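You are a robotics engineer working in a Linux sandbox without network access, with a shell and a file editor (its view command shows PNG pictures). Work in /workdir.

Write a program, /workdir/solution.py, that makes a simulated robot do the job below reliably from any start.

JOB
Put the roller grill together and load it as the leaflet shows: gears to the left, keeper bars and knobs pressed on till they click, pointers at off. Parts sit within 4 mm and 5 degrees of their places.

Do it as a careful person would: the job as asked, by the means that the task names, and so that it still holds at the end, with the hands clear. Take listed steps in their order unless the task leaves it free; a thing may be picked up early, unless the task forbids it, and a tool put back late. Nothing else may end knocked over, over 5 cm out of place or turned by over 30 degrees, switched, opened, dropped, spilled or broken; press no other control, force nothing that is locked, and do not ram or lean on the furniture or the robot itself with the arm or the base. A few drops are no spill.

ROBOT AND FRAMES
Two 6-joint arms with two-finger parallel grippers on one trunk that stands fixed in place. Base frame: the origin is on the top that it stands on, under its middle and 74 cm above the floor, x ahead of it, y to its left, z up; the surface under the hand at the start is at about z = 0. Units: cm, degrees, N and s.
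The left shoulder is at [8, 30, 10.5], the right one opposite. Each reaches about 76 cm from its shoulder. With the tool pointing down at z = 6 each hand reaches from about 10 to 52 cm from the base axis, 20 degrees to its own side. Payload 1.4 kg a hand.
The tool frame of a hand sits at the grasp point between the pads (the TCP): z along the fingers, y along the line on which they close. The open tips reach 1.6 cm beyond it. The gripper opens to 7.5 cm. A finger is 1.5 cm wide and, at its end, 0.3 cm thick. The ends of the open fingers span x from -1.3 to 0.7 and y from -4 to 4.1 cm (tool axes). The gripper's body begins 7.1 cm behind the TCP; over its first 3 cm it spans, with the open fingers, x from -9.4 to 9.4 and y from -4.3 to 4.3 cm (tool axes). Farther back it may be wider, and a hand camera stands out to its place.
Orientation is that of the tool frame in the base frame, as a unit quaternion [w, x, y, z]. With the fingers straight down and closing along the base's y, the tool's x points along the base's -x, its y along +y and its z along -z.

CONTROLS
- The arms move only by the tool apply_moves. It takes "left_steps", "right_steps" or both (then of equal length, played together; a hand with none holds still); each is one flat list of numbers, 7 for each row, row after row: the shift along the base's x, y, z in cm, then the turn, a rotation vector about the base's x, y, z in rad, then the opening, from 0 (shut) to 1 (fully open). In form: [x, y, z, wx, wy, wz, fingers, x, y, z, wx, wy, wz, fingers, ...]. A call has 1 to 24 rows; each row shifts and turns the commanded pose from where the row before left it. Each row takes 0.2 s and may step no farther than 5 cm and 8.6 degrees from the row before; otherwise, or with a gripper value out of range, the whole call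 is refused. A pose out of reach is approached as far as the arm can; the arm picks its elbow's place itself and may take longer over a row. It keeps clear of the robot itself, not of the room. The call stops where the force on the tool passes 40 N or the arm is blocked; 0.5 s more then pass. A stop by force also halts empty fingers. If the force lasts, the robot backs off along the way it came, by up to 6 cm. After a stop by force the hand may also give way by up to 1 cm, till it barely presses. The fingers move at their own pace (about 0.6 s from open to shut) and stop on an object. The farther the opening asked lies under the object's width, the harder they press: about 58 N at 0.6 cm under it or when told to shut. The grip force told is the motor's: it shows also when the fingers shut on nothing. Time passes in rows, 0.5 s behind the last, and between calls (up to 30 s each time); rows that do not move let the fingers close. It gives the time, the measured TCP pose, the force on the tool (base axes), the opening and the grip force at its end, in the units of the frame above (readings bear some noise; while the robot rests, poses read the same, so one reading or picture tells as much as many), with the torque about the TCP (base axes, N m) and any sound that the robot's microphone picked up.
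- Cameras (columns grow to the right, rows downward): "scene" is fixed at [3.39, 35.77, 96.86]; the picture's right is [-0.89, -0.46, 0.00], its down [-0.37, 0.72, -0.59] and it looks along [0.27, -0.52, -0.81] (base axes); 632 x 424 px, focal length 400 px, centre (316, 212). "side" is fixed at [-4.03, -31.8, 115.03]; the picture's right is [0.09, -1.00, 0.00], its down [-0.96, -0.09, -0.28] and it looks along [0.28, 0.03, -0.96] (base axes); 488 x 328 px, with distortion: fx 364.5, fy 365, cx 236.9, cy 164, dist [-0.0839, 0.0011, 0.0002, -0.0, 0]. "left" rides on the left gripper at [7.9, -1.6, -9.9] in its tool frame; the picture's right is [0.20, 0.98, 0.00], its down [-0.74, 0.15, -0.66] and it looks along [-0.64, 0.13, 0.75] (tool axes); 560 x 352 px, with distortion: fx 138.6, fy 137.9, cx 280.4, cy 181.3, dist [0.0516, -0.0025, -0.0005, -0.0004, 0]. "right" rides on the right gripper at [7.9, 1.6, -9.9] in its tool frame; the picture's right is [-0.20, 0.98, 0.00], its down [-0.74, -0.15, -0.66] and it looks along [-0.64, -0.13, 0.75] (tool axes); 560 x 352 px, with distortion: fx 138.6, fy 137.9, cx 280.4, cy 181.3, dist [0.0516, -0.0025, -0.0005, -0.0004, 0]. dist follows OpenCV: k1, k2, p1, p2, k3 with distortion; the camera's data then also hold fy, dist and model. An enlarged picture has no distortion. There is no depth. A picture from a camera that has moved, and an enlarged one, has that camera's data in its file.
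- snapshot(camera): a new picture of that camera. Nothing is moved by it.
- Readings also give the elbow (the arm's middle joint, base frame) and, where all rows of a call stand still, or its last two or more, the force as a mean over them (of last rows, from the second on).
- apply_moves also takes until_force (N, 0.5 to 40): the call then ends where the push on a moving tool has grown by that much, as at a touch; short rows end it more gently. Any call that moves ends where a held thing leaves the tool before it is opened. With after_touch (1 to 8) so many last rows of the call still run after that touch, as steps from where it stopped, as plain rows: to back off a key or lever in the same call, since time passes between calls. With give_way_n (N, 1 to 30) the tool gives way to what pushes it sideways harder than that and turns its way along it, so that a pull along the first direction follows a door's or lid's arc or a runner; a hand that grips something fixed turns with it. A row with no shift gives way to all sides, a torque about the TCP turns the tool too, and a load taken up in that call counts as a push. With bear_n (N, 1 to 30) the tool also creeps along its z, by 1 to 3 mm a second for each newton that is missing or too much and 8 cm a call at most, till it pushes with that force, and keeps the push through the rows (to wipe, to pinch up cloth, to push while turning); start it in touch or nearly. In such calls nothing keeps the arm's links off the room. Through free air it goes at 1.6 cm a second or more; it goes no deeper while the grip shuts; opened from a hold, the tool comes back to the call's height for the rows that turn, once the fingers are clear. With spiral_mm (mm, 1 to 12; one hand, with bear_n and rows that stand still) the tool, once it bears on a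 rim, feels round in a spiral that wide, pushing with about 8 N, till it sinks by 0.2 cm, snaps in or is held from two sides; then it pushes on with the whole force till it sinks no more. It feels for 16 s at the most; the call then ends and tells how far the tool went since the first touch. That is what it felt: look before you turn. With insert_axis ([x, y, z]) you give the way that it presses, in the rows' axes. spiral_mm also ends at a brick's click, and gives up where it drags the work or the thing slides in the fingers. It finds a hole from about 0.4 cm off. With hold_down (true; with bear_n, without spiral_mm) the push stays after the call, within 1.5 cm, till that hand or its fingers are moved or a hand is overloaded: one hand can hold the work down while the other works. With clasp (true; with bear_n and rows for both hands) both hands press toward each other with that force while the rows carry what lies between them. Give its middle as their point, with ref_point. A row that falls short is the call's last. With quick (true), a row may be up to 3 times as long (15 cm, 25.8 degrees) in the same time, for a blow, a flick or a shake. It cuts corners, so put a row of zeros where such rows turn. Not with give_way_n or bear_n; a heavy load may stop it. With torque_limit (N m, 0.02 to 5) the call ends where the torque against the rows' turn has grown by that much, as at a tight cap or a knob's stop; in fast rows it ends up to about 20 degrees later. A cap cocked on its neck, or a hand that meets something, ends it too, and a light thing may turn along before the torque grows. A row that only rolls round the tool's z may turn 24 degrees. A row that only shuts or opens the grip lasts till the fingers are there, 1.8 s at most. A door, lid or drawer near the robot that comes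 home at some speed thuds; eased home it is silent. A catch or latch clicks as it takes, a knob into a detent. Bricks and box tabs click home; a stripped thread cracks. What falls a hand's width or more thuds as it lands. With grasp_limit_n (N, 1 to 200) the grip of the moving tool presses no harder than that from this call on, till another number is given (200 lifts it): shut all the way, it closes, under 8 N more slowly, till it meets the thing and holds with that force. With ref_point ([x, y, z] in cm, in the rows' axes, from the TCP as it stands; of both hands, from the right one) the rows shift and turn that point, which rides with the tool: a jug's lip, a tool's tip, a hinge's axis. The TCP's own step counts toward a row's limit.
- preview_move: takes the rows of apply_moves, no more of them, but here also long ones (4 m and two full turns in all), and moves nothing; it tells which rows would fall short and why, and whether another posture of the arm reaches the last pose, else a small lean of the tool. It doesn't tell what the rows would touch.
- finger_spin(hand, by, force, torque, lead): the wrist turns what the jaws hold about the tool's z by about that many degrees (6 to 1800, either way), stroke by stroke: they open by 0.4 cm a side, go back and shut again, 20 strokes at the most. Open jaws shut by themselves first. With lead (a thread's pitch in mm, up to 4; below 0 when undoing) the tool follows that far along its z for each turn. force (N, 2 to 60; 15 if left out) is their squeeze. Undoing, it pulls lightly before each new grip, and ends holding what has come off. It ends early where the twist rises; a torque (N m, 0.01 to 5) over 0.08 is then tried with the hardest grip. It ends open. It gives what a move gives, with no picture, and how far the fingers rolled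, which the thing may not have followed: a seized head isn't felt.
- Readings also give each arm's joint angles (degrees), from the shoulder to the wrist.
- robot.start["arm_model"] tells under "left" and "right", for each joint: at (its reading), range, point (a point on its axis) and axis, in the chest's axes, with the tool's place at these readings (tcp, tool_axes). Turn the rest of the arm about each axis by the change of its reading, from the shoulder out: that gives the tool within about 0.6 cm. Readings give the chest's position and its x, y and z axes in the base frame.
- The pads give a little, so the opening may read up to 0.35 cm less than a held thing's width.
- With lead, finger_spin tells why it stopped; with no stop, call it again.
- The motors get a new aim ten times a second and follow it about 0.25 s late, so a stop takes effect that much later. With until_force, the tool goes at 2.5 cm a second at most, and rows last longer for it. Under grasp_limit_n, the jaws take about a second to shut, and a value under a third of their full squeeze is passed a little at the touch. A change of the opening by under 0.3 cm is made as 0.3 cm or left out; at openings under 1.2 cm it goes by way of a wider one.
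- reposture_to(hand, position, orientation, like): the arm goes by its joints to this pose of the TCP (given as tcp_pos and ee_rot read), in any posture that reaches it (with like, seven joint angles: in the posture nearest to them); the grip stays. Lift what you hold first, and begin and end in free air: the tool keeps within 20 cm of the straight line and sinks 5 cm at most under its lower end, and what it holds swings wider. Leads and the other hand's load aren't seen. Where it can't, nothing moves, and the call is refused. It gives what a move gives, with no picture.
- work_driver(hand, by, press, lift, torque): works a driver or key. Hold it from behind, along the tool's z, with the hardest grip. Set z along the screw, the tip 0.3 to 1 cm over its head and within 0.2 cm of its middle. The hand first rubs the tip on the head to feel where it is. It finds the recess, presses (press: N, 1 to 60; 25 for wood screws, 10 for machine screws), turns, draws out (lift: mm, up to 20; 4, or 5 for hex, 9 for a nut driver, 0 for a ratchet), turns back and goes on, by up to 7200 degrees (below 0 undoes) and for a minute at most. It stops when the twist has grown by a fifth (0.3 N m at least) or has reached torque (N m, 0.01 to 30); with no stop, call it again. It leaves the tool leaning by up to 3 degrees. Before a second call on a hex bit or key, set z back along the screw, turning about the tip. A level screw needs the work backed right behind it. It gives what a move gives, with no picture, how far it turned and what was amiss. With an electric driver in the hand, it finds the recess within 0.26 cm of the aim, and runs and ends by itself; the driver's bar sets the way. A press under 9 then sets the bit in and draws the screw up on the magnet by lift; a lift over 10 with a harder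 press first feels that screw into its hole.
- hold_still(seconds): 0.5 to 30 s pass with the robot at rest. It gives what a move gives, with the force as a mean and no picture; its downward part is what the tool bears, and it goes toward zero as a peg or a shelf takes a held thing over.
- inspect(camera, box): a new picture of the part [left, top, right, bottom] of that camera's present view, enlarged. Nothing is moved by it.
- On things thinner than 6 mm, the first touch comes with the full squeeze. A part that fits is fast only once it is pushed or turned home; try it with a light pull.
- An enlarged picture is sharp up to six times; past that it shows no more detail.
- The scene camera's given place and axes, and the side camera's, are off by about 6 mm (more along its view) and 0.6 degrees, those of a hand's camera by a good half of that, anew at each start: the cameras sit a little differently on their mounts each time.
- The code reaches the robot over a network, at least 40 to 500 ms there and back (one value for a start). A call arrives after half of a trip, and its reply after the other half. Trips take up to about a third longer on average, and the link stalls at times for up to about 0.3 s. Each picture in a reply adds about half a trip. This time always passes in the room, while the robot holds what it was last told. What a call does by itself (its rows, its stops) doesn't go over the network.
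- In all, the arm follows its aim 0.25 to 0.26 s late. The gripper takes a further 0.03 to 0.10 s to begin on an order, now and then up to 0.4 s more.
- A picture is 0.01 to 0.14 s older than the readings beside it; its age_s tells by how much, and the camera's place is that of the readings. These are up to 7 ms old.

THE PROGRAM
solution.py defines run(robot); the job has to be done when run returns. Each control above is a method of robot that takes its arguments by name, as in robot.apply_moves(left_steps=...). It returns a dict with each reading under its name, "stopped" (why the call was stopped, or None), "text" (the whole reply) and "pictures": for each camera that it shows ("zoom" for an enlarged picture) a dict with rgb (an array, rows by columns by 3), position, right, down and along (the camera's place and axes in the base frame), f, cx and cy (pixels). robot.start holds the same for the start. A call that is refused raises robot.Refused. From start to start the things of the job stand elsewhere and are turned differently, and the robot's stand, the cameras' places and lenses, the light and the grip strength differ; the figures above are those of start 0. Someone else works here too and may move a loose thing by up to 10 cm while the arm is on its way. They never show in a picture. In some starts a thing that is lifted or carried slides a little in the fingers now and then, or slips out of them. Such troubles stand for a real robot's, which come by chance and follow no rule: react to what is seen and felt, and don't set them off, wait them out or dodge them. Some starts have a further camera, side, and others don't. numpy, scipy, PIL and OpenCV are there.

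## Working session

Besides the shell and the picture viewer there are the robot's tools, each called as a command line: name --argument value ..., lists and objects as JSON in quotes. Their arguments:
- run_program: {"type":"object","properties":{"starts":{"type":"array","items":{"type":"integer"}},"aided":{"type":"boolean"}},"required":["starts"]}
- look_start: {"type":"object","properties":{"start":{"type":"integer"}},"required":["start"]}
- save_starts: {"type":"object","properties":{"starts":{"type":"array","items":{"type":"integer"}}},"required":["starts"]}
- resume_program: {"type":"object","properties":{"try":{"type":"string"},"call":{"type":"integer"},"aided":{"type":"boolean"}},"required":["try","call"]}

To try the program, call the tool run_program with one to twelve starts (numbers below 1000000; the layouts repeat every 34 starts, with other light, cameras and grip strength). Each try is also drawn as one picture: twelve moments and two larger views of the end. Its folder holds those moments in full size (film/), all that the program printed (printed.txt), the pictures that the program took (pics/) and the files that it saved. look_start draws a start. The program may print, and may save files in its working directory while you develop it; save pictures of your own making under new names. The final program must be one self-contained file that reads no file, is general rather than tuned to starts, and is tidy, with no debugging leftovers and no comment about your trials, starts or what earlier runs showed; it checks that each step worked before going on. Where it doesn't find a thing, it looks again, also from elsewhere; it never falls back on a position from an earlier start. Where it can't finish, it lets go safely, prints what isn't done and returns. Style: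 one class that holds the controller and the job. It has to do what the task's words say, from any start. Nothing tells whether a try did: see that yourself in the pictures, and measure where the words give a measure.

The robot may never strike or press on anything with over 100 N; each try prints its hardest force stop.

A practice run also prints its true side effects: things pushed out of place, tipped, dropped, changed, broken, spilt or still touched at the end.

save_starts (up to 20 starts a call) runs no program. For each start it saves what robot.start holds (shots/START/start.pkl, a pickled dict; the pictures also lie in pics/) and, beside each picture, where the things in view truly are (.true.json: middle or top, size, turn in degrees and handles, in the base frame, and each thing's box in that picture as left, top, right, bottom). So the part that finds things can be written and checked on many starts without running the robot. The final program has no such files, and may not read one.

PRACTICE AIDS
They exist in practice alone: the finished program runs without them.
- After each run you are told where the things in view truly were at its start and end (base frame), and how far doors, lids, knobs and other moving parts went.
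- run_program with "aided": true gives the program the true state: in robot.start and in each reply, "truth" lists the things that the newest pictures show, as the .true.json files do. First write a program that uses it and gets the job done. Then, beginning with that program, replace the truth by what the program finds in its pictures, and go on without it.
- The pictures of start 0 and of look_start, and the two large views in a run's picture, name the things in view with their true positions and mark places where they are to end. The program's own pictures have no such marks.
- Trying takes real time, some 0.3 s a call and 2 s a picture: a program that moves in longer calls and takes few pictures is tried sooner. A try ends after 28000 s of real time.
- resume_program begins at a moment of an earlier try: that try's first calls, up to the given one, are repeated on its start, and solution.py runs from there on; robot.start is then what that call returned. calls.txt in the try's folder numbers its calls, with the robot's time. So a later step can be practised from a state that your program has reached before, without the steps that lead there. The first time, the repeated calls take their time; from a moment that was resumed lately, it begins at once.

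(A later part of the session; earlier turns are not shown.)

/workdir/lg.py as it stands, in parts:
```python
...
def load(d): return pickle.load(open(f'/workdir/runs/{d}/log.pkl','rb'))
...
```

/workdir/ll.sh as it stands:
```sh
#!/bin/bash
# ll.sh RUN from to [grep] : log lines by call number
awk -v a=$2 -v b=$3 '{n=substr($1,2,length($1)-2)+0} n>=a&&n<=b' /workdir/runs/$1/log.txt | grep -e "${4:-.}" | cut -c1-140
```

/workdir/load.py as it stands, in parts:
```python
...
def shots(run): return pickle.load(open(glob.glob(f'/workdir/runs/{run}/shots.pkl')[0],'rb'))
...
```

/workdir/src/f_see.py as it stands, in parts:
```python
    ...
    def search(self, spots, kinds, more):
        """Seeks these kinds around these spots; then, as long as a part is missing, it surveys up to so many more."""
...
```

```bash
cd /workdir; ls runs/053_start399 runs/053_start399/film | head -50; cat runs/053_start399/printed.txt | head -5; grep -n "CHECK brat\| seat " runs/053_start399/log.txt | tail -28 | cut -c1-120
```

```text
runs/053_start399:
calls.txt
drives.npy
film
film.png
log.txt
pics
printed.txt
prof.out
shots.pkl
solution.py

runs/053_start399/film:
00_0s.png
01_44s.png
02_78s.png
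03_127s.png
04_194s.png
05_270s.png
06_337s.png
07_471s.png
08_652s.png
09_848s.png
10_942s.png
11_1090s.png
521:[594]  seat [0.35 -0.31 5.74 0 0.6 -1.2]
525:[596]  seat [-0.08 0.27 2.19 0 0.7 0]
530:[599]  seat [-0.07 -0.07 1.41 0 -0.1 0.4]
535:[603]  seat [-0.26 -0.03 0.53 -0 -1.1 -0.2]
539:[606]  seat [0.08 0.03 0.49 0 -0.5 0.3]
543:[609] CHECK bratwurst [-0 0.04 0.06 0 0 -0.1]
556:[631]  seat [0.31 0 6.14 0 0.3 -0.6]
560:[633]  seat [-0.01 -0.16 2.37 -0 -0.2 -0.5]
565:[637]  seat [-0.06 -0.14 1.36 -0 -0 0.4]
569:[639]  seat [-0.01 -0.02 1.34 -0 -0.1 0.3]
574:[642]  seat [-0.13 -0.14 0.32 -0 -0.3 -0]
578:[645] CHECK bratwurst [-0.22 0.02 0.1 0 -0 -0.2]
611:[693]  seat [-0.11 0.08 6.01 0 -0.9 -0.2]
615:[695]  seat [-0.12 -0.06 2.36 0 0.1 0.3]
620:[698]  seat [-0.25 0.01 1.3 -0 0.2 -0.1]
624:[701]  seat [0.02 -0.01 1.33 0 -0.1 -0]
629:[705]  seat [-0.02 -0.08 0.27 -0 -0.3 0.1]
633:[708] CHECK bratwurst [-0.05 -0.01 0.01 0 -0 0]
664:[753]  seat [0.07 -0.41 5.44 0 0 0]
668:[755]  seat [-0.02 0.07 2.22 -0 -0.2 -0.3]
673:[760]  seat [-0.23 -0.11 1.3 0 0.2 -0]
677:[762]  seat [-0.1 -0.02 1.29 0 -0.4 0.1]
682:[765]  seat [0.01 0.03 0.39 -0 -0.4 -0.1]
686:[768] CHECK bratwurst [0.08 -0.05 0.02 0 -0.2 0.3]
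690:[773] CHECK bratwurst [-0.1 0.07 -0.03 -0 -0.1 -0.4]
693:[774] CHECK bratwurst [-0.28 0.03 -0.03 -0 0.1 -0.1]
696:[775] CHECK bratwurst [0.09 -0.03 0 -0 -0.1 -0]
699:[776] CHECK bratwurst [0.12 -0.06 0.01 -0 -0.1 0]
```

```bash
cd /workdir; cat > t80.py <<'EOF'
import numpy as np,sys
np.set_printoptions(precision=2,suppress=True,linewidth=200)
# grill x y yaw | pan | 4 bratwursts | 2 keepers | 2 knobs
D={397:"31.9 -9.8 -82 31.3 -13.4 27.1 -14.3 34.2 -13.3 37.8 -12.9 30.6 -13.7 30.9 -3.4 34.0 -23.8 26.1 0.4 35.6 1.9",
398:"36.7 -9.0 -94 35.6 -12.7 34.7 -12.6 41.9 -13.3 31.1 -12.4 38.3 -12.9 35.8 -23.1 37.1 -2.5 33.3 2.2 42.8 1.6",
399:"32.2 -19.6 -86 31.4 -23.4 37.8 -22.9 34.2 -22.9 30.6 -23.5 27.0 -23.7 31.8 -13.1 33.1 -33.7 27.3 -8.9 36.9 -8.3",
402:"39.5 6.8 -89 38.6 3.0 37.7 3.2 34.1 3.0 41.3 3.1 45.0 3.1 39.7 -7.3 39.3 13.3 35.0 17.7 44.6 17.9",
406:"38.3 -19.8 -84 37.6 -23.4 44.0 -22.9 33.2 -24.0 40.5 -23.4 36.9 -23.8 37.6 -13.3 39.7 -33.8 33.0 -9.3 42.6 -8.3",
407:"34.4 -7.7 -89 33.6 -11.4 32.7 -11.4 29.0 -11.5 36.3 -11.3 39.9 -11.4 34.7 -21.8 34.3 -1.2 30.0 3.3 39.6 3.4",
408:"33.8 -18.8 -89 33.2 -22.5 35.6 -22.3 32.1 -22.5 39.2 -22.4 28.4 -22.6 33.6 -12.3 34.0 -32.9 39.0 -7.7 29.4 -7.9",
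409:"34.4 1.0 -96 33.2 -2.7 32.2 -2.4 35.8 -3.0 28.6 -2.0 39.3 -3.4 32.8 -13.0 35.1 7.5 41.0 11.4 31.5 12.4",
410:"37.1 0.0 -95 35.9 -3.7 38.6 -3.9 31.4 -3.4 35.0 -3.6 42.2 -4.4 36.0 -14.0 37.7 6.5 43.4 10.5 33.8 11.3",
411:"35.7 -18.5 -91 34.9 -22.1 33.9 -22.2 30.2 -22.1 41.0 -22.3 37.4 -22.2 35.8 -12.0 35.5 -32.6 41.3 -7.6 31.7 -7.4",
412:"37.2 -4.1 -98 35.8 -7.6 38.5 -8.0 31.2 -7.0 34.8 -7.8 42.0 -8.7 35.2 -18.0 38.1 2.4 44.1 6.1 34.6 7.4",
413:"39.2 -9.4 -92 38.3 -13.1 40.9 -13.2 44.5 -13.4 37.3 -13.2 33.7 -12.8 38.8 -23.5 39.3 -2.9 44.9 1.5 35.3 1.7"}
P=[];B=[]
for k,s in D.items():
    v=np.array(s.split(),float); g=v[0]+1j*v[1]; p=v[3::2]+1j*v[4::2]; l=(p-g)*np.exp(-1j*np.radians(v[2]))
    ref=np.array([0,-6.5,14.1,-11+5.4j,-11-4.2j]); got=np.r_[0,l[5:]]; want=ref[abs(got[:,None]-ref).argmin(1)]
    r=np.exp(-1j*np.angle(((got-got.mean())*np.conj(want-want.mean())).sum())); l=(l-got.mean())*r+want.mean()
    b=l[1:5]; b=b[np.argsort(-b.imag)]-3.8-1j*np.array([5.4,1.8,-1.8,-5.4]); P.append(l[0]-3.8); B+=list(b)
    print(k,'pan',np.array([P[-1].real,P[-1].imag]),'brat x',b.real)
P=np.array(P);B=np.array(B);print(P.mean(),P.real.std(),P.imag.std(),B.mean(),B.real.std(),B.imag.std())
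EOF
python t80.py
```

```text
397 pan [-0.35 -1.12] brat x [ 0.13 -0.02 -0.16 -0.09]
398 pan [-0.05 -0.87] brat x [ 0.13 -0.03 -0.09 -0.06]
399 pan [-0.07 -1.04] brat x [-0.16 -0.39 -0.02 -0.05]
402 pan [-0.02 -0.92] brat x [ 0.01 -0.07 -0.24 -0.11]
406 pan [-0.28 -1.05] brat x [-0.13  0.01  0.05 -0.12]
407 pan [-0.1  -0.88] brat x [ 0.02 -0.15 -0.12 -0.09]
408 pan [-0.11 -0.63] brat x [-0.11 -0.27 -0.13 -0.1 ]
409 pan [ 0.04 -0.77] brat x [ 0.05  0.04 -0.15 -0.14]
410 pan [-0.   -0.92] brat x [ 0.18 -0.02 -0.03  0.06]
411 pan [-0.18 -0.75] brat x [-0.08 -0.12 -0.07 -0.11]
412 pan [-0.1  -0.88] brat x [ 0.12 -0.08  0.24 -0.04]
413 pan [-0.07 -0.78] brat x [ 0.06 -0.04  0.06 -0.25]
(-0.10870163991478657-0.8861351718769239j) 0.107758758922442 0.13383629532107738 (-0.05579362814418741-0.00930921325291989j) 0.11691749896148215 0.04166060883851594
```

```bash
cd /workdir; for d in runs/053_*; do echo "${d: -3} pan: $(grep -B12 "CHECK drip" $d/log.txt | grep " seat \|CHECK" | sed 's/.*\(seat\|pan\) \[/[/' | tail -4 | cut -d' ' -f1-3 | tr '\n' ' ') | $(grep "PLAN drip" $d/log.txt | tail -1 | cut -d' ' -f5) | brat x: $(grep "CHECK brat" $d/log.txt | sed 's/.*\[\([^ ]*\) .*/\1/' | tr '\n' ' ')"; done
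```

```text
397 pan: [-0.3 0.05 0.2 [-0.3 -0.05 0.39 [-0.34 -0.09 0.56 [-0.23 -0.1 -0.04  | right | brat x: 0.05 -0.11 -0.14 0.08 
398 pan: [0 0 0.23 [-0.03 0.01 0.22 [-0.09 -0.01 0.06  | right | brat x: 0.1 -0.07 -0.04 -0.16 
399 pan: [-0.02 0.07 0.51 [-0 -0.04 0.27 [0.07 -0.07 -0.03  | right | brat x: -0 -0.22 -0.05 0.08 -0.1 -0.28 0.09 0.12 
402 pan: [-0.16 0.04 0.62 [-0.02 -0.06 0.43 [-0.03 -0.07 0.43 [-0.1 0.01 0.04  | right | brat x: -0.01 -0.09 -0.19 -0.1 
406 pan: [0.01 0.21 0.46 [-0.04 -0.02 0.36 [-0.04 -0.04 0.36 [-0.18 -0.04 0.04  | right | brat x: 0.03 -0.02 0.05 -0.07 
407 pan: [-0.03 -0.05 0.51 [-0.07 -0.04 0.52 [-0.28 0.03 0.01  | right | brat x: 0.04 -0.11 -0.06 -0.09 
408 pan: [-0.05 0 0.29 [-0.05 0.03 0.3 [0.05 0.35 0.06 [-0.15 0.03 -0.03  | right | brat x: -0.09 -0.23 -0.12 -0.35 -0.27 -0.35 -0.28 -0.1 -0.03 -0.2 -0.06 -0.08 
409 pan: [-0.29 -0.21 0.49 [0.11 -0.02 0.32 [0.11 -0.02 0.32 [-0.01 0.09 0.09  | right | brat x: -0.04 -0.04 -0.17 0.04 
410 pan: [-0.08 -0.2 0.65 [-0.02 0.03 0.36 [-0.03 0.04 0.38 [-0.07 -0.01 0.05  | right | brat x: 0.13 -0.05 -0.01 -0.01 
411 pan: [-0.12 0.07 0.42 [0.03 0.04 0.48 [0.05 0.04 0.48 [-0.22 0.18 0  | right | brat x: -0.07 0.01 -0.29 -0.32 -0.34 -0.3 -0.05 -0.31 -0.27 -0.29 0 -0.16 -0.29 -0.31 -0.32 -0.33 -0.04 -0.04 
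412 pan: [-0.06 0.07 0.44 [-0.07 0.09 0.45 [-0.09 0.06 0.05  | right | brat x: 0.03 -0.11 0.08 -0.14 
413 pan: [-0.04 0.07 0.53 [0.02 0.07 0.52 [-0.21 0.17 -0.01  | right | brat x: -0 -0.09 -0.31 -0.33 -0.23 -0.32 0.05 -0.24 -0 -0.08 -0.12 0.16 
```

```bash
cd /workdir; ./ll.sh 053_start397 150 215 | cut -c1-150
```

```text
[150]  v31 drip p 0.81/0.54 [-0.01 -0.06 -0.01 -0.2 -0 -0]
[150]  v31 grill 0.82/0.05 [0.05 -0.05 -0.05 0 -0 0.1]
[150]  seat [-0.19 -1.21 1.22 0.3 0.1 0.5]
[154]   steer 4/0.09 [-0.05 0.03 0.04 0.3 -0.8 0] z 4.43 F [-1 2 6] lag [-0.2 1 0.8 0.4 -1.6 0.5] q [32 -23 54 50 12 116]
[155]  v32 drip p 0.79/0.55 [0 -0.05 -0.03 -0.2 -0 -0]
[155]  v32 drip p 0.79/0.55 [0 0.02 -0.05 -0.4 -0.1 -0.1]
[155]  v32 grill 0.82/0.05 [-0.01 -0.04 -0.1 -0 -0 -0.1]
[155]  seat [-0.03 -1.13 1.14 0.3 -0.8 0.1]
[158] SETTLE [0.3 -0.3 -0.2 0.3 0 0.2] time: 286.9|left_tcp_pos: [19.43, 59.32, 24.48]|left_ee_rot: [0.266, -0.514, 0.7
[158]   steer 3/0.13 [0.09 -0.44 0.26 -0.6 -0.4 -1] z 4.51 F [-0 2 5] lag [-0.3 0.3 0.2 -0.3 0 -0.2]
[160] SETTLE [0.2 -0.6 -0.2 0.4 0.1 0.2] time: 289.1|left_tcp_pos: [19.43, 59.32, 24.48]|left_ee_rot: [0.266, -0.514, 0.7
[162] SETTLE [0.3 -0.7 -0.3 0.4 0.4 0.3] time: 291.3|left_tcp_pos: [19.44, 59.33, 24.48]|left_ee_rot: [0.266, -0.514, 0.7
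[164] SETTLE [0.3 -0.6 -0.3 0.3 0.5 0.3] time: 293.5|left_tcp_pos: [19.44, 59.34, 24.49]|left_ee_rot: [0.266, -0.514, 0.7
[166] SETTLE [0.3 -0.7 -0.3 0.2 0.5 0.3] time: 295.9|left_tcp_pos: [19.45, 59.34, 24.49]|left_ee_rot: [0.267, -0.514, 0.7
[166]   steer 8/0.09 [-0.21 -1.09 0.46 -1.9 0.4 -0.1] z 4.62 F [-2 3 5] lag [-0.3 0.7 0.3 -0.2 -0.5 -0.3]
[167]  v33 drip p 0.80/0.55 [0 -0.03 -0.05 -0.3 -0 -0]
[167]  v33 drip p 0.80/0.54 [0 -0.03 -0.05 -0.3 -0 -0.1]
[167]  v33 grill 0.83/0.04 [0 0.02 -0.03 -0 -0 -0]
[167]  seat [-0.21 -1.09 0.93 -2 0.3 -0.1]
[169] SETTLE [0.3 -0.2 -0.2 0.2 0.3 0.2] time: 297.8|left_tcp_pos: [19.46, 59.35, 24.49]|left_ee_rot: [0.267, -0.514, 0.7
[171] SETTLE [0.2 -0.1 0 -0.1 0.4 0.2] time: 300.0|left_tcp_pos: [19.46, 59.35, 24.49]|left_ee_rot: [0.267, -0.514, 0.7
[171]   steer 4/0.13 [-0.16 -0.17 0.68 0.4 0.6 -0.1] z 4.67 F [-0 2 4] lag [-0.2 0.1 0 0.1 -0.4 -0.2]
[171] SETBACK in mount : the drip pan hangs up @ mount present line_up guide
[178]  v34 grill 0.81/0.99 [-0.01 -0.27 0.09 -0.1 0 -0.1]
[178] GRILL moved [0.22 -0.07 -0.06 -0 -0.2 0.1]
[178] MOUNT
[184]  v35 drip p 0.85/0.52 [-0.04 0.01 -0.04 -0.3 -1.4 -0]
[184]  v35 grill 0.81/0.09 [-0.38 0.02 0.14 0.1 0.1 0.1]
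[184]  seat [0.56 -0.18 13.58 -0.7 -1.8 -0.4]
[185]   steer 1/0.25 [0.12 -0.11 -0.12 -0.5 -0.5 -0.5] z 13.71 F [2 -1 -0] lag [0.1 -1.2 0.6 -2.4 1.6 0.1]
[186]  v36 drip p 0.83/0.53 [-0.01 0.05 -0.03 0.1 0 0.1]
[186]  v36 grill 0.80/0.07 [-0.01 0.06 0.07 -0 0 -0]
[186]  seat [0.11 -1.32 10.03 -0.2 -0.5 -0.4]
[189]   steer 3/0.09 [-0 -0.03 -0.08 -0.1 -0 0.1] z 12.89 F [1 1 -1] lag [-0.5 -1.4 0.4 -2.4 -0.5 0.4]
[190]  v37 drip p 0.84/0.53 [-0.02 0.03 -0.04 -0.3 -0.2 -0]
[190]  v37 grill 0.82/0.06 [0.21 0.17 -0.04 -0 0.1 -0]
[190]  seat [-0.24 -1.43 9.22 -0.4 -0.3 -0]
[193]   steer 3/0.09 [-0.06 -0 0.01 0.6 -0.8 -0] z 12.81 F [1 1 -2] lag [-0.5 -1.2 0.1 -2.2 -0.9 -0.9]
[194]  v38 drip p 0.83/0.54 [0.01 0.02 -0 0.1 0.1 -0]
[194]  v38 grill 0.81/0.06 [0.03 -0.04 -0.06 0 -0 -0]
[194]  seat [-0.08 -1.16 9.42 1 -0.7 0]
[195]   steer 1/0.13 [0.01 0 -0.03 -0.4 -1.3 -0.1] z 12.24 F [-0 0 -1] lag [-0.4 0.4 -0.1 0.5 -1 0.5]
[197]   steer 2/0.13 [0.03 -0.01 -0.06 -0.1 -0.1 -0] z 11.40 F [2 2 0] lag [-0.5 -1.3 0.4 -2.5 1.3 0.6] q [32 -25 39 67 12 115]
[198]   steer 1/0.13 [0.01 0.06 -0.04 -1.3 -0.6 -0.3] z 10.86 F [-0 -1 -0] lag [-0.5 0.4 0.2 -2.1 1.2 0.3]
[199]   steer 1/0.13 [-0.02 -0.05 -0.13 -0.1 0.1 0.1] z 9.82 F [2 1 0] lag [-0.4 -1.3 0.2 -2.3 1.1 -0.7]
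[200]   steer 1/0.13 [0.02 -0.04 -0.03 -1.2 -0.5 -0] z 9.31 F [-0 0 -0] lag [-0.4 0.5 0 -2.2 -0.9 0.6]
[201]   steer 1/0.09 [0.05 -0.04 -0 -0.1 -0.1 -0.2] z 8.41 F [2 2 0] lag [-0.5 -1.2 0.4 -2.4 -0.8 0.3]
[202]  v39 drip p 0.84/0.53 [0.02 -0.02 0.03 -0.4 -0.5 -0.4]
[202]  v39 grill 0.81/0.12 [-0.03 -0.06 0.09 0 -0 -0.2]
[202]  seat [0.12 -1.21 4.71 -0.7 -0.6 -0.4]
[203]   steer 1/0.09 [0.04 0.01 -0.05 -0.4 -0.2 -0.2] z 8.41 F [1 1 -1] lag [-0.4 -1.2 0.2 -2.2 1.3 -0.9]
[204]  v40 drip p 0.84/0.54 [0.05 -0.02 -0.05 -0.6 -0 -0.5]
[204]  v40 grill 0.78/0.12 [-0.03 -0.01 -0.04 -0 0 -0]
[204]  seat [0.06 -1.18 4.82 -0.5 -0.3 -0.3]
[205]   steer 1/0.13 [0.06 -0.07 -0.04 -0.1 -0.2 -0.2] z 7.55 F [1 1 -1] lag [-0.7 -1.1 0.3 -2.4 1.5 -1.2]
[207]   steer 2/0.13 [-0.04 0.03 0.02 -1.2 -0.2 -0] z 7.03 F [1 2 -1] lag [-0.3 -1.3 0.1 -2.3 1.5 -0.7] q [31 -23 48 57 13 114]
[208]   steer 1/0.13 [-0.04 -0.02 0.01 -0.1 0.1 -0] z 6.08 F [2 2 -0] lag [0.1 -1.2 0.4 -2.4 -1 0.5]
[209]   steer 1/0.13 [0.03 -0.06 -0.11 -1.3 -0.5 -0.2] z 5.39 F [1 -1 1] lag [0 0.6 -0 -2 -1 0.2]
[211]   steer 2/0.09 [-0.02 0.02 0.04 -0 0.1 -0.1] z 4.57 F [-0 1 5] lag [0 0.7 0.5 -2.2 -1.2 -0.9]
[212]  v41 drip p 0.81/0.54 [-0.03 -0.05 -0.01 -0.2 -0 0.1]
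[212]  v41 grill 0.81/0.05 [0.02 -0.11 -0.11 0 0 0.1]
[212]  seat [-0.16 -1.11 1.24 0.3 0 0.4]
```

```bash
cd /workdir; cat > t81.py <<'EOF'
import glob,re,numpy as np,sys,pickle
np.set_printoptions(precision=2,suppress=True,linewidth=200)
for name in('drip pan','bratwurst'):
    rows=[]
    for f in sorted(sum([glob.glob(f'runs/{r}_*/log.txt') for r in sys.argv[1:]],[])):
        last=None;arm=0;n=0
        for l in open(f):
            m=re.search(r'PLAN .* (left|right) ',l)
            if m: arm=m[1]=='right'
            m=re.search(r' seat \[(.*)\]',l)
            if m: last=np.array(m[1].split(),float)
            m=re.search(f'CHECK {name} '+r'\[(.*)\]',l)
            if m and last is not None: rows.append(np.r_[last,np.array(m[1].split(),float),arm,min(n,3)]); last=None; n+=1
    r=np.array(rows); d=r[:,6:9]-r[:,:3]
    print(name,len(r),'last',r[:,:6].mean(0),r[:,:6].std(0),'\n check',r[:,6:8].mean(0),r[:,6:8].std(0),'drift',d.mean(0),d.std(0))
    for a in (0,1):
        for n in range(4):
            s=(r[:,12]==a)&(r[:,13]==n)
            if s.sum()>3: print('  arm',a,'seat',n,s.sum(),'last',r[s,:3].mean(0),r[s,:3].std(0),'drift',d[s,:2].mean(0),d[s,:2].std(0))
    for k in (0,1):
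        A=np.c_[np.ones(len(r)),r[:,:6]]; c=np.linalg.lstsq(A,r[:,6+k],rcond=None)[0]; print('  regress',k,c,(A@c-r[:,6+k]).std().round(3))
EOF
python t81.py 040 043 050 053
```

```text
drip pan 46 last [-0.02  0.    0.4  -0.08 -0.14  0.  ] [0.07 0.05 0.09 0.34 0.37 0.17] 
 check [-0.07  0.07] [0.12 0.1 ] drift [-0.05  0.07 -0.37] [0.12 0.08 0.1 ]
  arm 0 seat 0 5 last [0.04 0.04 0.41] [0.04 0.06 0.05] drift [0.08 0.02] [0.14 0.09]
  arm 1 seat 0 39 last [-0.03 -0.    0.4 ] [0.07 0.05 0.09] drift [-0.07  0.07] [0.1  0.08]
  regress 0 [ 0.03  0.28  0.54 -0.26  0.01 -0.04 -0.12] 0.106
  regress 1 [ 0.06  0.29  0.97  0.03 -0.04  0.02  0.07] 0.073
bratwurst 181 last [-0.   -0.02  0.43  0.   -0.74 -0.02] [0.06 0.07 0.13 0.   0.63 0.22] 
 check [-0.07 -0.  ] [0.1  0.03] drift [-0.07  0.02 -0.38] [0.08 0.08 0.14]
  arm 0 seat 0 4 last [0.   0.02 0.35] [0.09 0.06 0.1 ] drift [-0.1   0.03] [0.09 0.05]
  arm 1 seat 0 40 last [ 0.03 -0.03  0.38] [0.06 0.06 0.11] drift [-0.02  0.06] [0.07 0.06]
  arm 1 seat 1 42 last [-0.02 -0.01  0.49] [0.06 0.08 0.15] drift [-0.07  0.01] [0.06 0.08]
  arm 1 seat 2 44 last [-0.01 -0.02  0.44] [0.06 0.08 0.11] drift [-0.09  0.02] [0.07 0.08]
  arm 1 seat 3 48 last [ 0.   -0.02  0.41] [0.06 0.06 0.13] drift [-0.11 -0.01] [0.09 0.06]
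  regress 0 [-0.06  0.93  0.04 -0.07  0.   -0.01 -0.05] 0.08
  regress 1 [ 0.    0.07 -0.01 -0.02  0.   -0.01 -0.  ] 0.03
```

View /workdir/runs/053_start397/film.png

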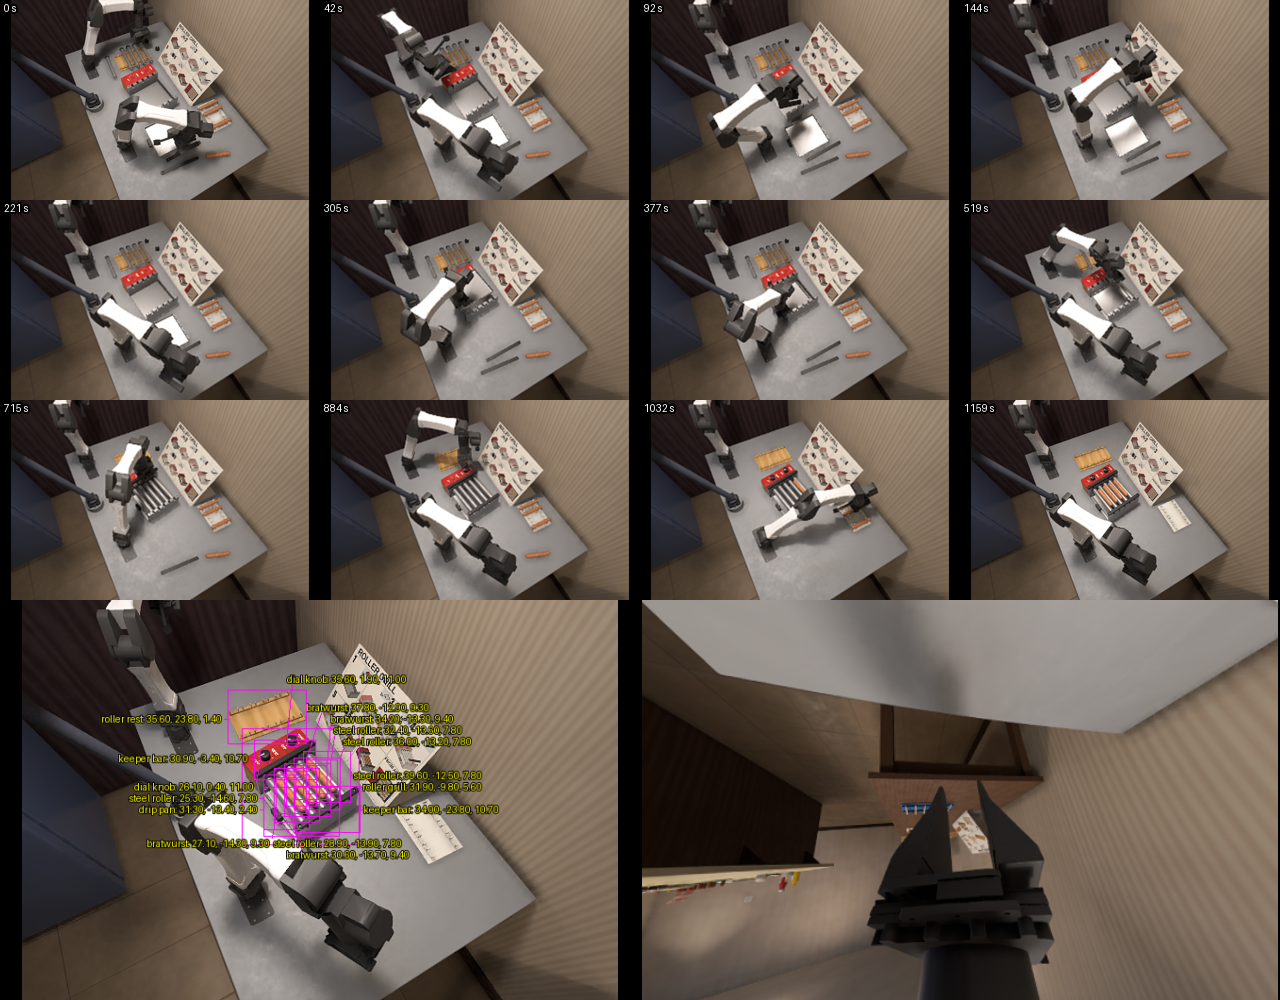

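```bash
cd /workdir; cat > t82.py <<'EOF'
import glob,re,numpy as np,sys,pickle
np.set_printoptions(precision=2,suppress=True,linewidth=200)
out={'drip pan':[],'bratwurst':[]}
for f in sorted(sum([glob.glob(f'runs/{r}_*/log.txt') for r in sys.argv[1:]],[])):
    S={s['call']:s for s in pickle.load(open(f.replace('log.txt','shots.pkl'),'rb'))}
    last=None
    for l in open(f):
        m=re.search(r'\[(\d+)\]  seat \[(.*)\]',l)
        if m: last=np.array(m[2].split(),float); s=S[int(m[1])]
        m=re.search(r'CHECK (drip pan|bratwurst|roller|knob|keeper bar) \[(.*)\]',l)
        if m and last is not None and m[1] in out:
            G=np.linalg.inv([p for n,p,_ in s['things'] if n=='grill'][0]); H=G@s['hand']; E=G@s['eye']
            out[m[1]].append(np.r_[last,np.array(m[2].split(),float),s['arm']=='right',H[:3,0],H[:3,2],H[:3,3],E[:3,3]-H[:3,3]])
        if m: last=None
pickle.dump(out,open('drift.pkl','wb'))
for name,r in out.items():
    r=np.array(r); d=r[:,6:9]-r[:,:3]
    for a in (0,1):
        for sg in (-1,1):
            s=(r[:,12]==a)&(np.sign(r[:,13])==sg)
            if s.sum(): print(name,'arm',a,'toolx',sg,s.sum(),'drift',d[s,:2].mean(0),d[s,:2].std(0),'toolz',r[s,16:19].mean(0),r[s,16:19].std(0),'cam',r[s,22:25].mean(0))
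    for k in (0,1):
        A=np.c_[np.ones(len(r)),np.sign(r[:,13]),r[:,16:18],r[:,2]-0.4,r[:,4]]; c=np.linalg.lstsq(A,d[:,k],rcond=None)[0]; print('  regress',k,c,(A@c-d[:,k]).std().round(3))
EOF
python t82.py 040 043 050 053
```

```text
drip pan arm 0 toolx -1 5 drift [0.14 0.09] [0.09 0.06] toolz [ 0.1   0.01 -0.99] [0.03 0.   0.  ] cam [-8.74 -1.86  9.31]
drip pan arm 0 toolx 1 2 drift [-0.08 -0.06] [0.02 0.04] toolz [ 0.02  0.01 -1.  ] [0.03 0.01 0.  ] cam [ 8.01  1.76 10.57]
drip pan arm 1 toolx -1 8 drift [0.08 0.05] [0.09 0.12] toolz [-0.06  0.01 -1.  ] [0.08 0.01 0.01] cam [-7.42  1.49 10.43]
drip pan arm 1 toolx 1 31 drift [-0.11  0.08] [0.07 0.06] toolz [-0.07  0.01 -0.99] [0.07 0.01 0.01] cam [ 8.73 -1.66  9.33]
  regress 0 [-0.02 -0.11 -0.12  0.56 -0.09 -0.06] 0.068
  regress 1 [ 0.07  0.01  0.17  0.97 -0.1   0.03] 0.076
bratwurst arm 0 toolx -1 5 drift [-0.02 -0.01] [0.13 0.09] toolz [ 0.49 -0.01 -0.86] [0.1  0.01 0.06] cam [-11.97  -1.77   4.85]
bratwurst arm 0 toolx 1 2 drift [-0.06  0.01] [0.02 0.05] toolz [ 0.13 -0.02 -0.99] [0.01 0.   0.  ] cam [ 6.87  2.18 11.27]
bratwurst arm 1 toolx -1 4 drift [ 0.07 -0.09] [0.01 0.08] toolz [ 0.    0.02 -0.98] [0.16 0.07 0.02] cam [-7.76  1.52  9.77]
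bratwurst arm 1 toolx 1 170 drift [-0.08  0.02] [0.08 0.07] toolz [-0.33 -0.01 -0.93] [0.16 0.03 0.06] cam [10.77 -1.59  6.58]
  regress 0 [-0.03 -0.02  0.12  0.17 -0.04 -0.01] 0.074
  regress 1 [-0.01  0.05  0.06  0.44 -0.12  0.  ] 0.072
```

```bash
cd /workdir; ./ll.sh 053_start397 520 575 | grep -v " v[0-9]* keeper\| v[0-9]* grill" | cut -c1-140; echo; grep "GRILL" runs/053_start397/log.txt; ./ll.sh 053_start411 385 505 "survey\|FOUND\|astray\|PLAN\|first" | cut -c1-200
```

```text
[522]   steer 3/0.09 [0 -0.02 -0.07 -0.4 0.3 0.2] z 13.37 F [2 2 -1] lag [-0.3 -2 0.8 -1.7 1.2 -0.6]
[523]  seat [-0.3 -0.21 2.02 -0.9 2.4 0.3]
[527]   steer 4/0.09 [-0.11 -0.07 0.06 0.4 -0.1 0] z 12.72 F [2 3 0] lag [0.1 -1.9 0.9 1.3 -2.3 0.7] q [49 17 -7 70 -6 39]
[528]  seat [-0.08 0.1 1.3 1 -2.2 0.1]
[532]   steer 4/0.09 [0.11 0.05 -0.09 0.2 -0.5 -0.2] z 12.68 F [0 1 2] lag [-0.6 1.3 0.8 1.8 1.8 0.7] q [48 16 -5 70 -3 39]
[533]  seat [0.02 0.12 1.44 0.3 -0 -0]
[535]   steer 2/0.13 [-0.01 0.03 0.57 0 -0.1 -0.1] z 12.57 F [-3 -1 5] lag [-0.6 2.8 0.8 1.8 1.8 -0.6] q [48 16 -5 70 -3 39]
[537]   steer 2/0.15 [-0.18 -0.17 0.45 0.2 0.7 0.2] z 11.75 F [-1 -1 10] lag [0.1 3.5 1.6 2 -2.4 0.9] q [48 15 -2 67 -3 39]
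[538]   bear 8 True z 11.75 F [0 -0 10]
[539]   bear 13 True z 11.66 F [1 0 17]
[540]   bear 0 True z 11.95 F [-0 -1 3]
[540] SETBACK in mount : the keeper bar didn't click @ mount press
[548] GRILL moved [0.05 -0.14 -0.06 -0.1 -0.4 -0.2]
[548] MOUNT
[555]  seat [0.08 -0.08 5.98 -0.1 -0.3 -0.3]
[556]   steer 1/0.25 [-0.17 0.04 -0.06 0.1 0.1 0.2] z 14.17 F [2 2 2] lag [0.1 -2 0.9 -1.4 1.1 -0.8]
[557]  seat [-0.1 0.07 2.05 0.5 -0.8 0.3]
[561]   steer 4/0.09 [0.05 -0.06 0.08 -0.1 0.3 -0.1] z 13.57 F [1 2 -0] lag [-0.5 -1.9 0.7 -1.7 1.2 -0.7] q [48 16 -7 71 -2 39]
[562]  seat [-0.16 -0.25 1.41 0.1 0.2 0.1]
[566]   steer 4/0.09 [0.05 -0 -0.04 0.8 -0.6 -0.2] z 13.44 F [1 2 1] lag [-0.5 -2.2 0.6 -1.5 -0.9 0.5] q [48 16 -7 71 -3 39]
[567]  seat [-0.08 0.03 1.26 0.9 -0.2 0.1]
[568]   steer 1/0.13 [-0 -0.06 -0.15 -0.3 -1 0] z 12.69 F [-0 -1 -1] lag [-0.5 0.9 0.4 1.2 -1 0.5]
[570]   steer 2/0.15 [0.03 -0 -0.14 -0.9 -1.8 0] z 12.09 F [-1 -1 -0] lag [-0.5 1 0.3 -1.3 -1 0.5] q [48 18 -7 70 -3 39]
[571]   bear 8 True z 11.84 F [-1 -1 9]
[572]   bear 13 True z 11.74 F [-1 1 16]
[573] TEXT heard: snap
[573]   bear 18 True z 11.54 F [-2 -3 21]
[574]   bear 0 True z 11.88 F [-0 -1 0]
[575] TEXT heard: pop
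[575]   fingers 2.60 -> 2.60 0.00

[63] GRILL [31.2 -9.7 -0 -84]
[178] GRILL moved [0.22 -0.07 -0.06 -0 -0.2 0.1]
[548] GRILL moved [0.05 -0.14 -0.06 -0.1 -0.4 -0.2]
[390] PLAN roller left 4.22 [27.4 41.2 2.2 1]
[397]  v87 first [] [0 0 0 0 0 0]
[412] survey v89 [27 41 0] missing [0, 1, 0, 0, 0, 0, 0]
[412] FOUND knob[55.1 10.6 0.8 -97]0.81 knob[64.5 14.4 1 -80]0.81 brat[55.5 -67.2 1.5 140]0.86 keep[32.8 -63.1 0.5 89]0.82 brat[52 -55.2 1.7
[423] astray v92 [27 41 0]
[430] survey v93 [52 -60 0] missing [0, 1, 0, 0, 0, 0, 0]
[433] survey v94 [16 -52 0] missing [0, 1, 0, 0, 0, 0, 0]
[439] survey v95 [20 4 0] missing [0, 1, 0, 0, 0, 0, 0]
[442] survey v96 [52 24 0] missing [0, 1, 0, 0, 0, 0, 0]
[448] survey v97 [52 -36 0] missing [0, 1, 0, 0, 0, 0, 0]
[451] survey v98 [24 -36 0] missing [0, 1, 0, 0, 0, 0, 0]
[451] FOUND knob[55.3 10.4 0.9 -97]0.83 knob[64.5 14.4 1 -80]0.81 keep[32.5 -63.1 0.5 88]0.84 brat[55.5 -67.2 1.5 140]0.86 brat[62.7 -42 1.4
[460] astray v101 [36 -18 -0]
[469] survey v103 [27 41 0] missing [0, 1, 0, 0, 0, 0, 0]
[469] FOUND knob[55.3 10.4 0.9 -97]0.83 knob[64.5 14.4 1 -80]0.81 keep[32.5 -63.1 0.5 88]0.84 brat[55.5 -67.2 1.5 140]0.86 brat[62.7 -42 1.4
[482] astray v106 [27 41 0]
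[486] survey v107 [52 8 0] missing [0, 0, 0, 0, 0, 0, 0]
[486] FOUND knob[55.3 10.4 0.9 -97]0.83 knob[64.5 14.4 1 -80]0.81 keep[32.5 -63.1 0.5 88]0.84 roll[40.6 15.4 2.6 -81]0.77 brat[55.5 -67.2 1.
[486] PLAN roller right 2.21 [40.6 15.4 2.6 -81]
[494]  v108 first [0.76] [0.21 0.05 0.49 0 0.7 -0]
[494] PLAN roller right 2.34 [40.7 15.2 3.1 -81]
[498]  v109 first [0.76] [0.18 0.14 -0.04 0 0.3 -0.2]
```

```bash
cd /workdir; cat > t83.py <<'EOF'
import pickle,sys,numpy as np
S=pickle.load(open(f'runs/{sys.argv[1]}/shots.pkl','rb')); last=None
for s in S:
    g=[p for n,p,_ in s['things'] if n=='grill']
    if not g: continue
    y=np.degrees(np.arctan2(g[0][1,0],g[0][0,0]))
    if last is None or abs(y-last)>0.6: print(s['call'],s['arm'],g[0][:3,3].round(2),round(y,1)); last=y
EOF
python t83.py 053_start397; ./ll.sh 053_start397 575 625 | grep -v " v[0-9]* keeper\| v[0-9]* grill" | cut -c1-120
```

```text
13 left [31.9 -9.8 -0. ] -83.3
17 left [31.44 -9.85 -0.  ] -84.4
22 left [31.54 -9.71 -0.  ] -83.6
289 right [ 30.91 -10.24  -0.19] -82.9
294 right [ 31.15 -10.01   0.16] -81.9
[575] TEXT heard: pop
[575]   fingers 2.60 -> 2.60 0.00
[576] TEXT heard: snap
[576]   fingers 0.00 -> 1.52 49.90
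[577]   bear 0 True z 11.88 F [-0 -0 -1]
[578]   fingers 2.60 -> 2.62 0.10
[579]   fingers 2.60 -> 2.62 0.00
[581] CHECK keeper bar [0.09 -0.11 0.12 -0.6 0.2 -0.2]
[581] PLAN keeper bar right 0.16 [25.8 -54.9 0.5 84]
[586]  v114 first [0.85] [-0.05 0.51 0.31 0 0 -0.7]
[586] PLAN keeper bar right 0.16 [25.3 -54.9 0.8 83]
[590]  v115 first [0.85] [0.04 0.05 0.08 0 0 0.1]
[591]   steer 1/0.4 [0 -0.07 -0.05 -0.1 -0.2 0.1] z 5.70 F [0 -1 1] lag [-0.3 1.1 0.9 -1.5 0.9 0.7]
[593]   steer 1/0.2 [0.01 -0 0 0.1 -0.1 -0.1] z 3.80 F [-0 -0 1] lag [0.4 1.3 0.7 -1.3 -1.1 0.8]
[594]   steer 1/0.3 [0.02 0.15 0.06 -1.3 0.9 0] z 2.59 F [-1 1 1] lag [0.3 1.2 0.5 -1.3 1.1 0.7] q [-53 12 23 47 8 -47]
[595]   steer 1/0.15 [0.01 -0.01 0.01 -1.4 1.4 0.2] z 2.05 F [-1 0 1] lag [0.3 1.2 0.5 -1.3 -1 0.6]
[596]   fingers 0.00 -> 1.52 50.00
[598] MOUNT
[601]  seat [-0.32 -0.02 5.82 0.4 0.5 -0.2]
[602]   steer 1/0.25 [-0.04 0.07 0.11 0.2 0.1 -0.3] z 14.17 F [2 0 1] lag [-0.6 -1.2 0.9 -1.3 -1.1 -1]
[603]  seat [-0.23 0.05 2.36 0.2 -0.1 -0.1]
[605]   steer 2/0.13 [-0.02 0.03 0.06 -0.8 -0.5 -0] z 13.76 F [2 0 1] lag [-0.6 -1.4 0.8 -1.5 -1.3 0.5] q [12 -0 11 70 1
[606]   steer 1/0.09 [-0.07 0.02 -0.01 -0 -0.2 0.1] z 13.16 F [3 1 0] lag [-0.8 -1.4 0.9 -1.5 1.2 -0.9]
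[607]  seat [-0.02 0.05 1.31 -0.2 -0.4 0.2]
[608]   steer 1/0.13 [-0 0.03 -0.09 0.3 -0 0.1] z 12.39 F [3 1 -0] lag [-0.7 -1.1 0.4 -0.9 1.2 -0.8]
[609]   steer 1/0.15 [-0.06 -0.07 0.08 -1 0.2 -0] z 11.96 F [-2 0 2] lag [-0.6 1.1 0.3 1.2 0.9 0.6]
[610]   bear 8 True z 11.79 F [-0 0 8]
[611]   bear 13 True z 11.70 F [-0 1 15]
[612] TEXT heard: snap
[612]   bear 18 True z 11.49 F [1 -0 21]
[613]   bear 0 True z 11.74 F [0 0 4]
[614]   fingers 2.60 -> 2.60 0.10
[615]   fingers 2.60 -> 2.60 0.10
[617] CHECK keeper bar [-0 -0.02 -0.03 -0.3 0.3 -0.1]
[617] PLAN knob left 0.89 [50.8 33.9 1 98]
[624]  v122 first [0.71, 0.71, 0.7, 0.7] [0.3 0.15 0.11 0 0 3.6]
[625]   steer 1/0.4 [0.14 0.05 0.14 -0.1 -0.3 -0.2] z 5.59 F [-0 -1 0] lag [0.5 1.1 1.2 -1.6 1.1 -0.9]
```

```bash
cd /workdir; ./ll.sh 053_start397 213 296 | grep -v " v[0-9]* drip" | sed 's/ lag \[[^]]*\]//; s/time: .*//' | cut -c1-130
```

```text
[216]   steer 4/0.09 [-0.04 0.08 0.15 0.1 -0.1 0] z 4.52 F [-2 3 8] q [32 -23 54 50 12 115]
[217]  v42 grill 0.82/0.05 [0.05 -0.02 -0.09 -0 0 -0.2]
[217]  seat [-0.09 -1.08 1.24 0.1 -0.2 0.1]
[221]   steer 4/0.09 [-0.13 0.07 0.07 -0.3 -0.4 0.1] z 4.44 F [-2 3 6] q [32 -22 54 50 12 116]
[222]  v43 grill 0.79/0.05 [-0.13 -0.09 -0.07 -0.1 0 0.1]
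[222]  seat [0 -0.97 1.11 -0.4 -0.5 -0.1]
[226]   steer 4/0.09 [0.01 0.13 0.15 -0.5 -0.8 0.1] z 4.52 F [2 4 1] q [32 -22 53 50 12 115]
[227]  v44 grill 0.81/0.05 [0.04 -0.01 0.05 0 -0 -0]
[227]  seat [-0.03 -1.05 1.1 -0.5 -0.7 0.2]
[229]   steer 2/0.13 [0.21 -0.33 -0.03 -1 -1.6 -0.7] z 4.22 F [-5 2 14] q [32 -21 53 50 11 116]
[231] SETTLE [0.3 -0.6 -0.2 0.3 0.2 0.2] 
[233] SETTLE [0.3 -0.6 -0.2 0.3 0.3 0.3] 
[235] SETTLE [0.3 -0.7 -0.2 0.2 0.3 0.4] 
[237] SETTLE [0.2 -0.6 -0.3 0.3 0.3 0.3] 
[237]   steer 8/0.09 [-0.12 -0.85 0.47 -1.6 -0.2 -0.2] z 4.50 F [-1 2 6]
[238]  v45 grill 0.82/0.05 [-0 0.1 0.02 -0 -0 -0]
[238]  seat [-0.11 -0.94 0.9 -1.6 -0.2 -0.1]
[240] SETTLE [0.2 -0.2 -0.1 0.3 0.3 0.2] 
[242] SETTLE [0.2 0 -0.1 0 0.3 0.3] 
[242]   steer 4/0.13 [-0.24 -0.28 0.59 0.3 0.3 0.4] z 4.56 F [-0 1 6]
[246]   steer 4/0.09 [-0.21 -0.2 -0.19 0.2 0.8 0.2] z 3.58 F [2 14 2] q [30 -20 55 46 13 114]
[247]  v46 grill 0.80/0.06 [0.19 -0.04 0.08 0.1 -0.1 0]
[247]  seat [-0.33 -0.17 0.23 0.4 0 -0.2]
[250]   steer 3/0.09 [-0.07 0.03 -0.03 -0.4 -0 -0] z 3.88 F [1 9 -7]
[251]  v47 grill 0.70/0.07 [0.15 0.09 0.1 0.1 -0.1 0.2]
[251]  seat [-0.22 -0.06 0.37 -0.3 -0.3 -0.1]
[255]   steer 4/0.09 [-0.18 -0.06 -0 -0.2 -0.4 0.1] z 3.91 F [1 9 -8] q [29 -19 53 47 14 112]
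[256]  v48 grill 0.78/0.07 [0.17 0.06 0.01 0.1 -0.1 0.2]
[256]  seat [-0.36 -0.12 0.42 -0.3 -0.4 -0.1]
[260]   steer 4/0.09 [-0.19 -0.08 0.04 -0.2 -0.2 0.3] z 3.97 F [0 10 -5] q [28 -19 53 47 14 111]
[261]  v49 grill 0.80/0.07 [0.2 0.03 -0 0.1 -0.1 0.3]
[261]  seat [-0.31 -0.13 0.35 -1.1 -0.5 -0.4]
[265]   steer 4/0.09 [-0.22 -0.12 0.02 0.3 -0.4 0.4] z 3.86 F [-1 16 8] q [28 -20 54 46 14 110]
[266]  v50 grill 0.80/0.08 [0.17 -0.1 -0.19 -0 0 0.2]
[266]  seat [-0.36 -0.03 0.63 0.3 -0.6 0.1]
[270]   steer 4/0.09 [-0.48 -0.18 0.14 0.2 -0 0.6] z 3.92 F [-5 18 11] q [28 -21 55 46 14 110]
[271]  v51 grill 0.77/0.08 [-0.06 -0.23 -0.03 -0 0 0.2]
[271]  seat [-0.38 0.04 0.61 0.3 -0 0.3]
[275]   steer 4/0.09 [-0.13 -0.04 0.01 0.1 -0.6 -0] z 3.81 F [-4 18 11] q [28 -20 55 46 14 110]
[276]  v52 grill 0.79/0.08 [0.15 -0.01 -0.17 -0 -0 0.1]
[276]  seat [-0.34 -0.04 0.64 0.1 -0.7 -0]
[279] SETTLE [0.3 0.5 -0.2 -0.4 0.3 0.4] 
[279]   steer 3/0.15 [-0.46 0.09 0.09 -0.4 -0.4 -0.3] z 3.70 F [2 3 0]
[280]  v53 grill 0.77/0.07 [-0.12 0.03 0.17 0 -0.1 0]
[280]  seat [-0.3 0.05 0.2 -0.3 -0.2 -0.3]
[282]   steer 2/0.12 [-0.16 -0.08 0.01 -0.2 -0.8 -0.2] z 3.79 F [4 6 -4] q [29 -20 54 47 14 111]
[283]  v54 grill 0.80/0.07 [0.07 -0.04 -0.06 -0 -0 0.2]
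[283]  seat [-0.3 -0.05 0.39 -0.2 -0.8 -0.2]
[285]   steer 2/0.12 [-0.21 -0.11 -0.05 0.2 -0.6 0.3] z 3.67 F [-4 14 11] q [28 -21 55 46 14 110]
[286]  v55 grill 0.80/0.08 [0.16 -0.04 -0.23 -0.1 0 0.2]
[286]  seat [-0.34 -0.09 0.56 0.2 -0.6 -0.1]
[287]   fingers 3.60 -> 3.56 0.00
[289]  v56 grill 0.80/0.45 [-0.2 0.26 0.16 -0.1 0.2 1.1]
[289] CHECK drip pan [-0.23 -0.1 -0.04 -0.1 -0.3 -0.8]
[289] PLAN roller right 1.74 [18 22.7 1.6 -94]
[294]  v57 first [0.79] [0.24 0.11 0.36 0 1.1 -0]
[296]   steer 2/0.4 [0.15 0.09 0 0.6 -0.4 1] z 6.10 F [1 4 -1] q [76 32 -9 30 6 -8]
```

```bash
cd /workdir; ls runs/053_start397/film; python - <<'EOF'
import cv2,pickle,numpy as np
np.set_printoptions(precision=2,suppress=True,linewidth=200)
S=pickle.load(open('runs/053_start397/shots.pkl','rb'))
for i in (44,45,46,50,55):
    s=S[i]; G=np.linalg.inv([p for n,p,_ in s['things'] if n=='grill'][0]); H=G@s['hand']; E=G@s['eye']
    print(i,H[:3,3],'x',H[:3,0],'z',H[:3,2],'eye',E[:3,3])
import glob
f=sorted(glob.glob('runs/053_start397/film/*'))
a=cv2.imread(f[5]);b=cv2.imread(f[6]); print(a.shape)
c=lambda m:cv2.resize(m[130:300,230:450],None,fx=2.6,fy=2.6,interpolation=cv2.INTER_CUBIC)
top=np.hstack([c(a),c(b)])
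v=[cv2.cvtColor(cv2.imdecode(S[i]['png'],1),cv2.COLOR_RGB2BGR) for i in (45,50)]
v=[cv2.resize(x,(top.shape[1]//2,int(x.shape[0]*top.shape[1]/2/x.shape[1]))) for x in v]
h=min(x.shape[0] for x in v)
cv2.imwrite('m.png',np.vstack([top,np.hstack([x[:h] for x in v])]))
EOF
```

```text
00_0s.png
01_42s.png
02_92s.png
03_144s.png
04_221s.png
05_305s.png
06_377s.png
07_519s.png
08_715s.png
09_884s.png
10_1032s.png
11_1159s.png
44 [  2.93 -11.47   4.52] x [-0.98 -0.    0.2 ] z [-0.2  -0.   -0.98] eye [-2.86 -9.82 15.95]
45 [  2.75 -11.23   4.48] x [-0.98  0.01  0.21] z [-0.21 -0.02 -0.98] eye [-2.9  -9.33 15.93]
46 [  2.73 -10.62   3.54] x [-0.97 -0.01  0.22] z [-0.22  0.01 -0.97] eye [-2.75 -9.12 15.13]
50 [  2.73 -10.55   3.73] x [-0.97 -0.02  0.23] z [-0.23  0.01 -0.97] eye [-2.65 -9.22 15.39]
55 [  2.71 -10.53   3.64] x [-0.97 -0.02  0.23] z [-0.23  0.01 -0.97] eye [-2.64 -9.17 15.31]
(400, 640, 3)
```

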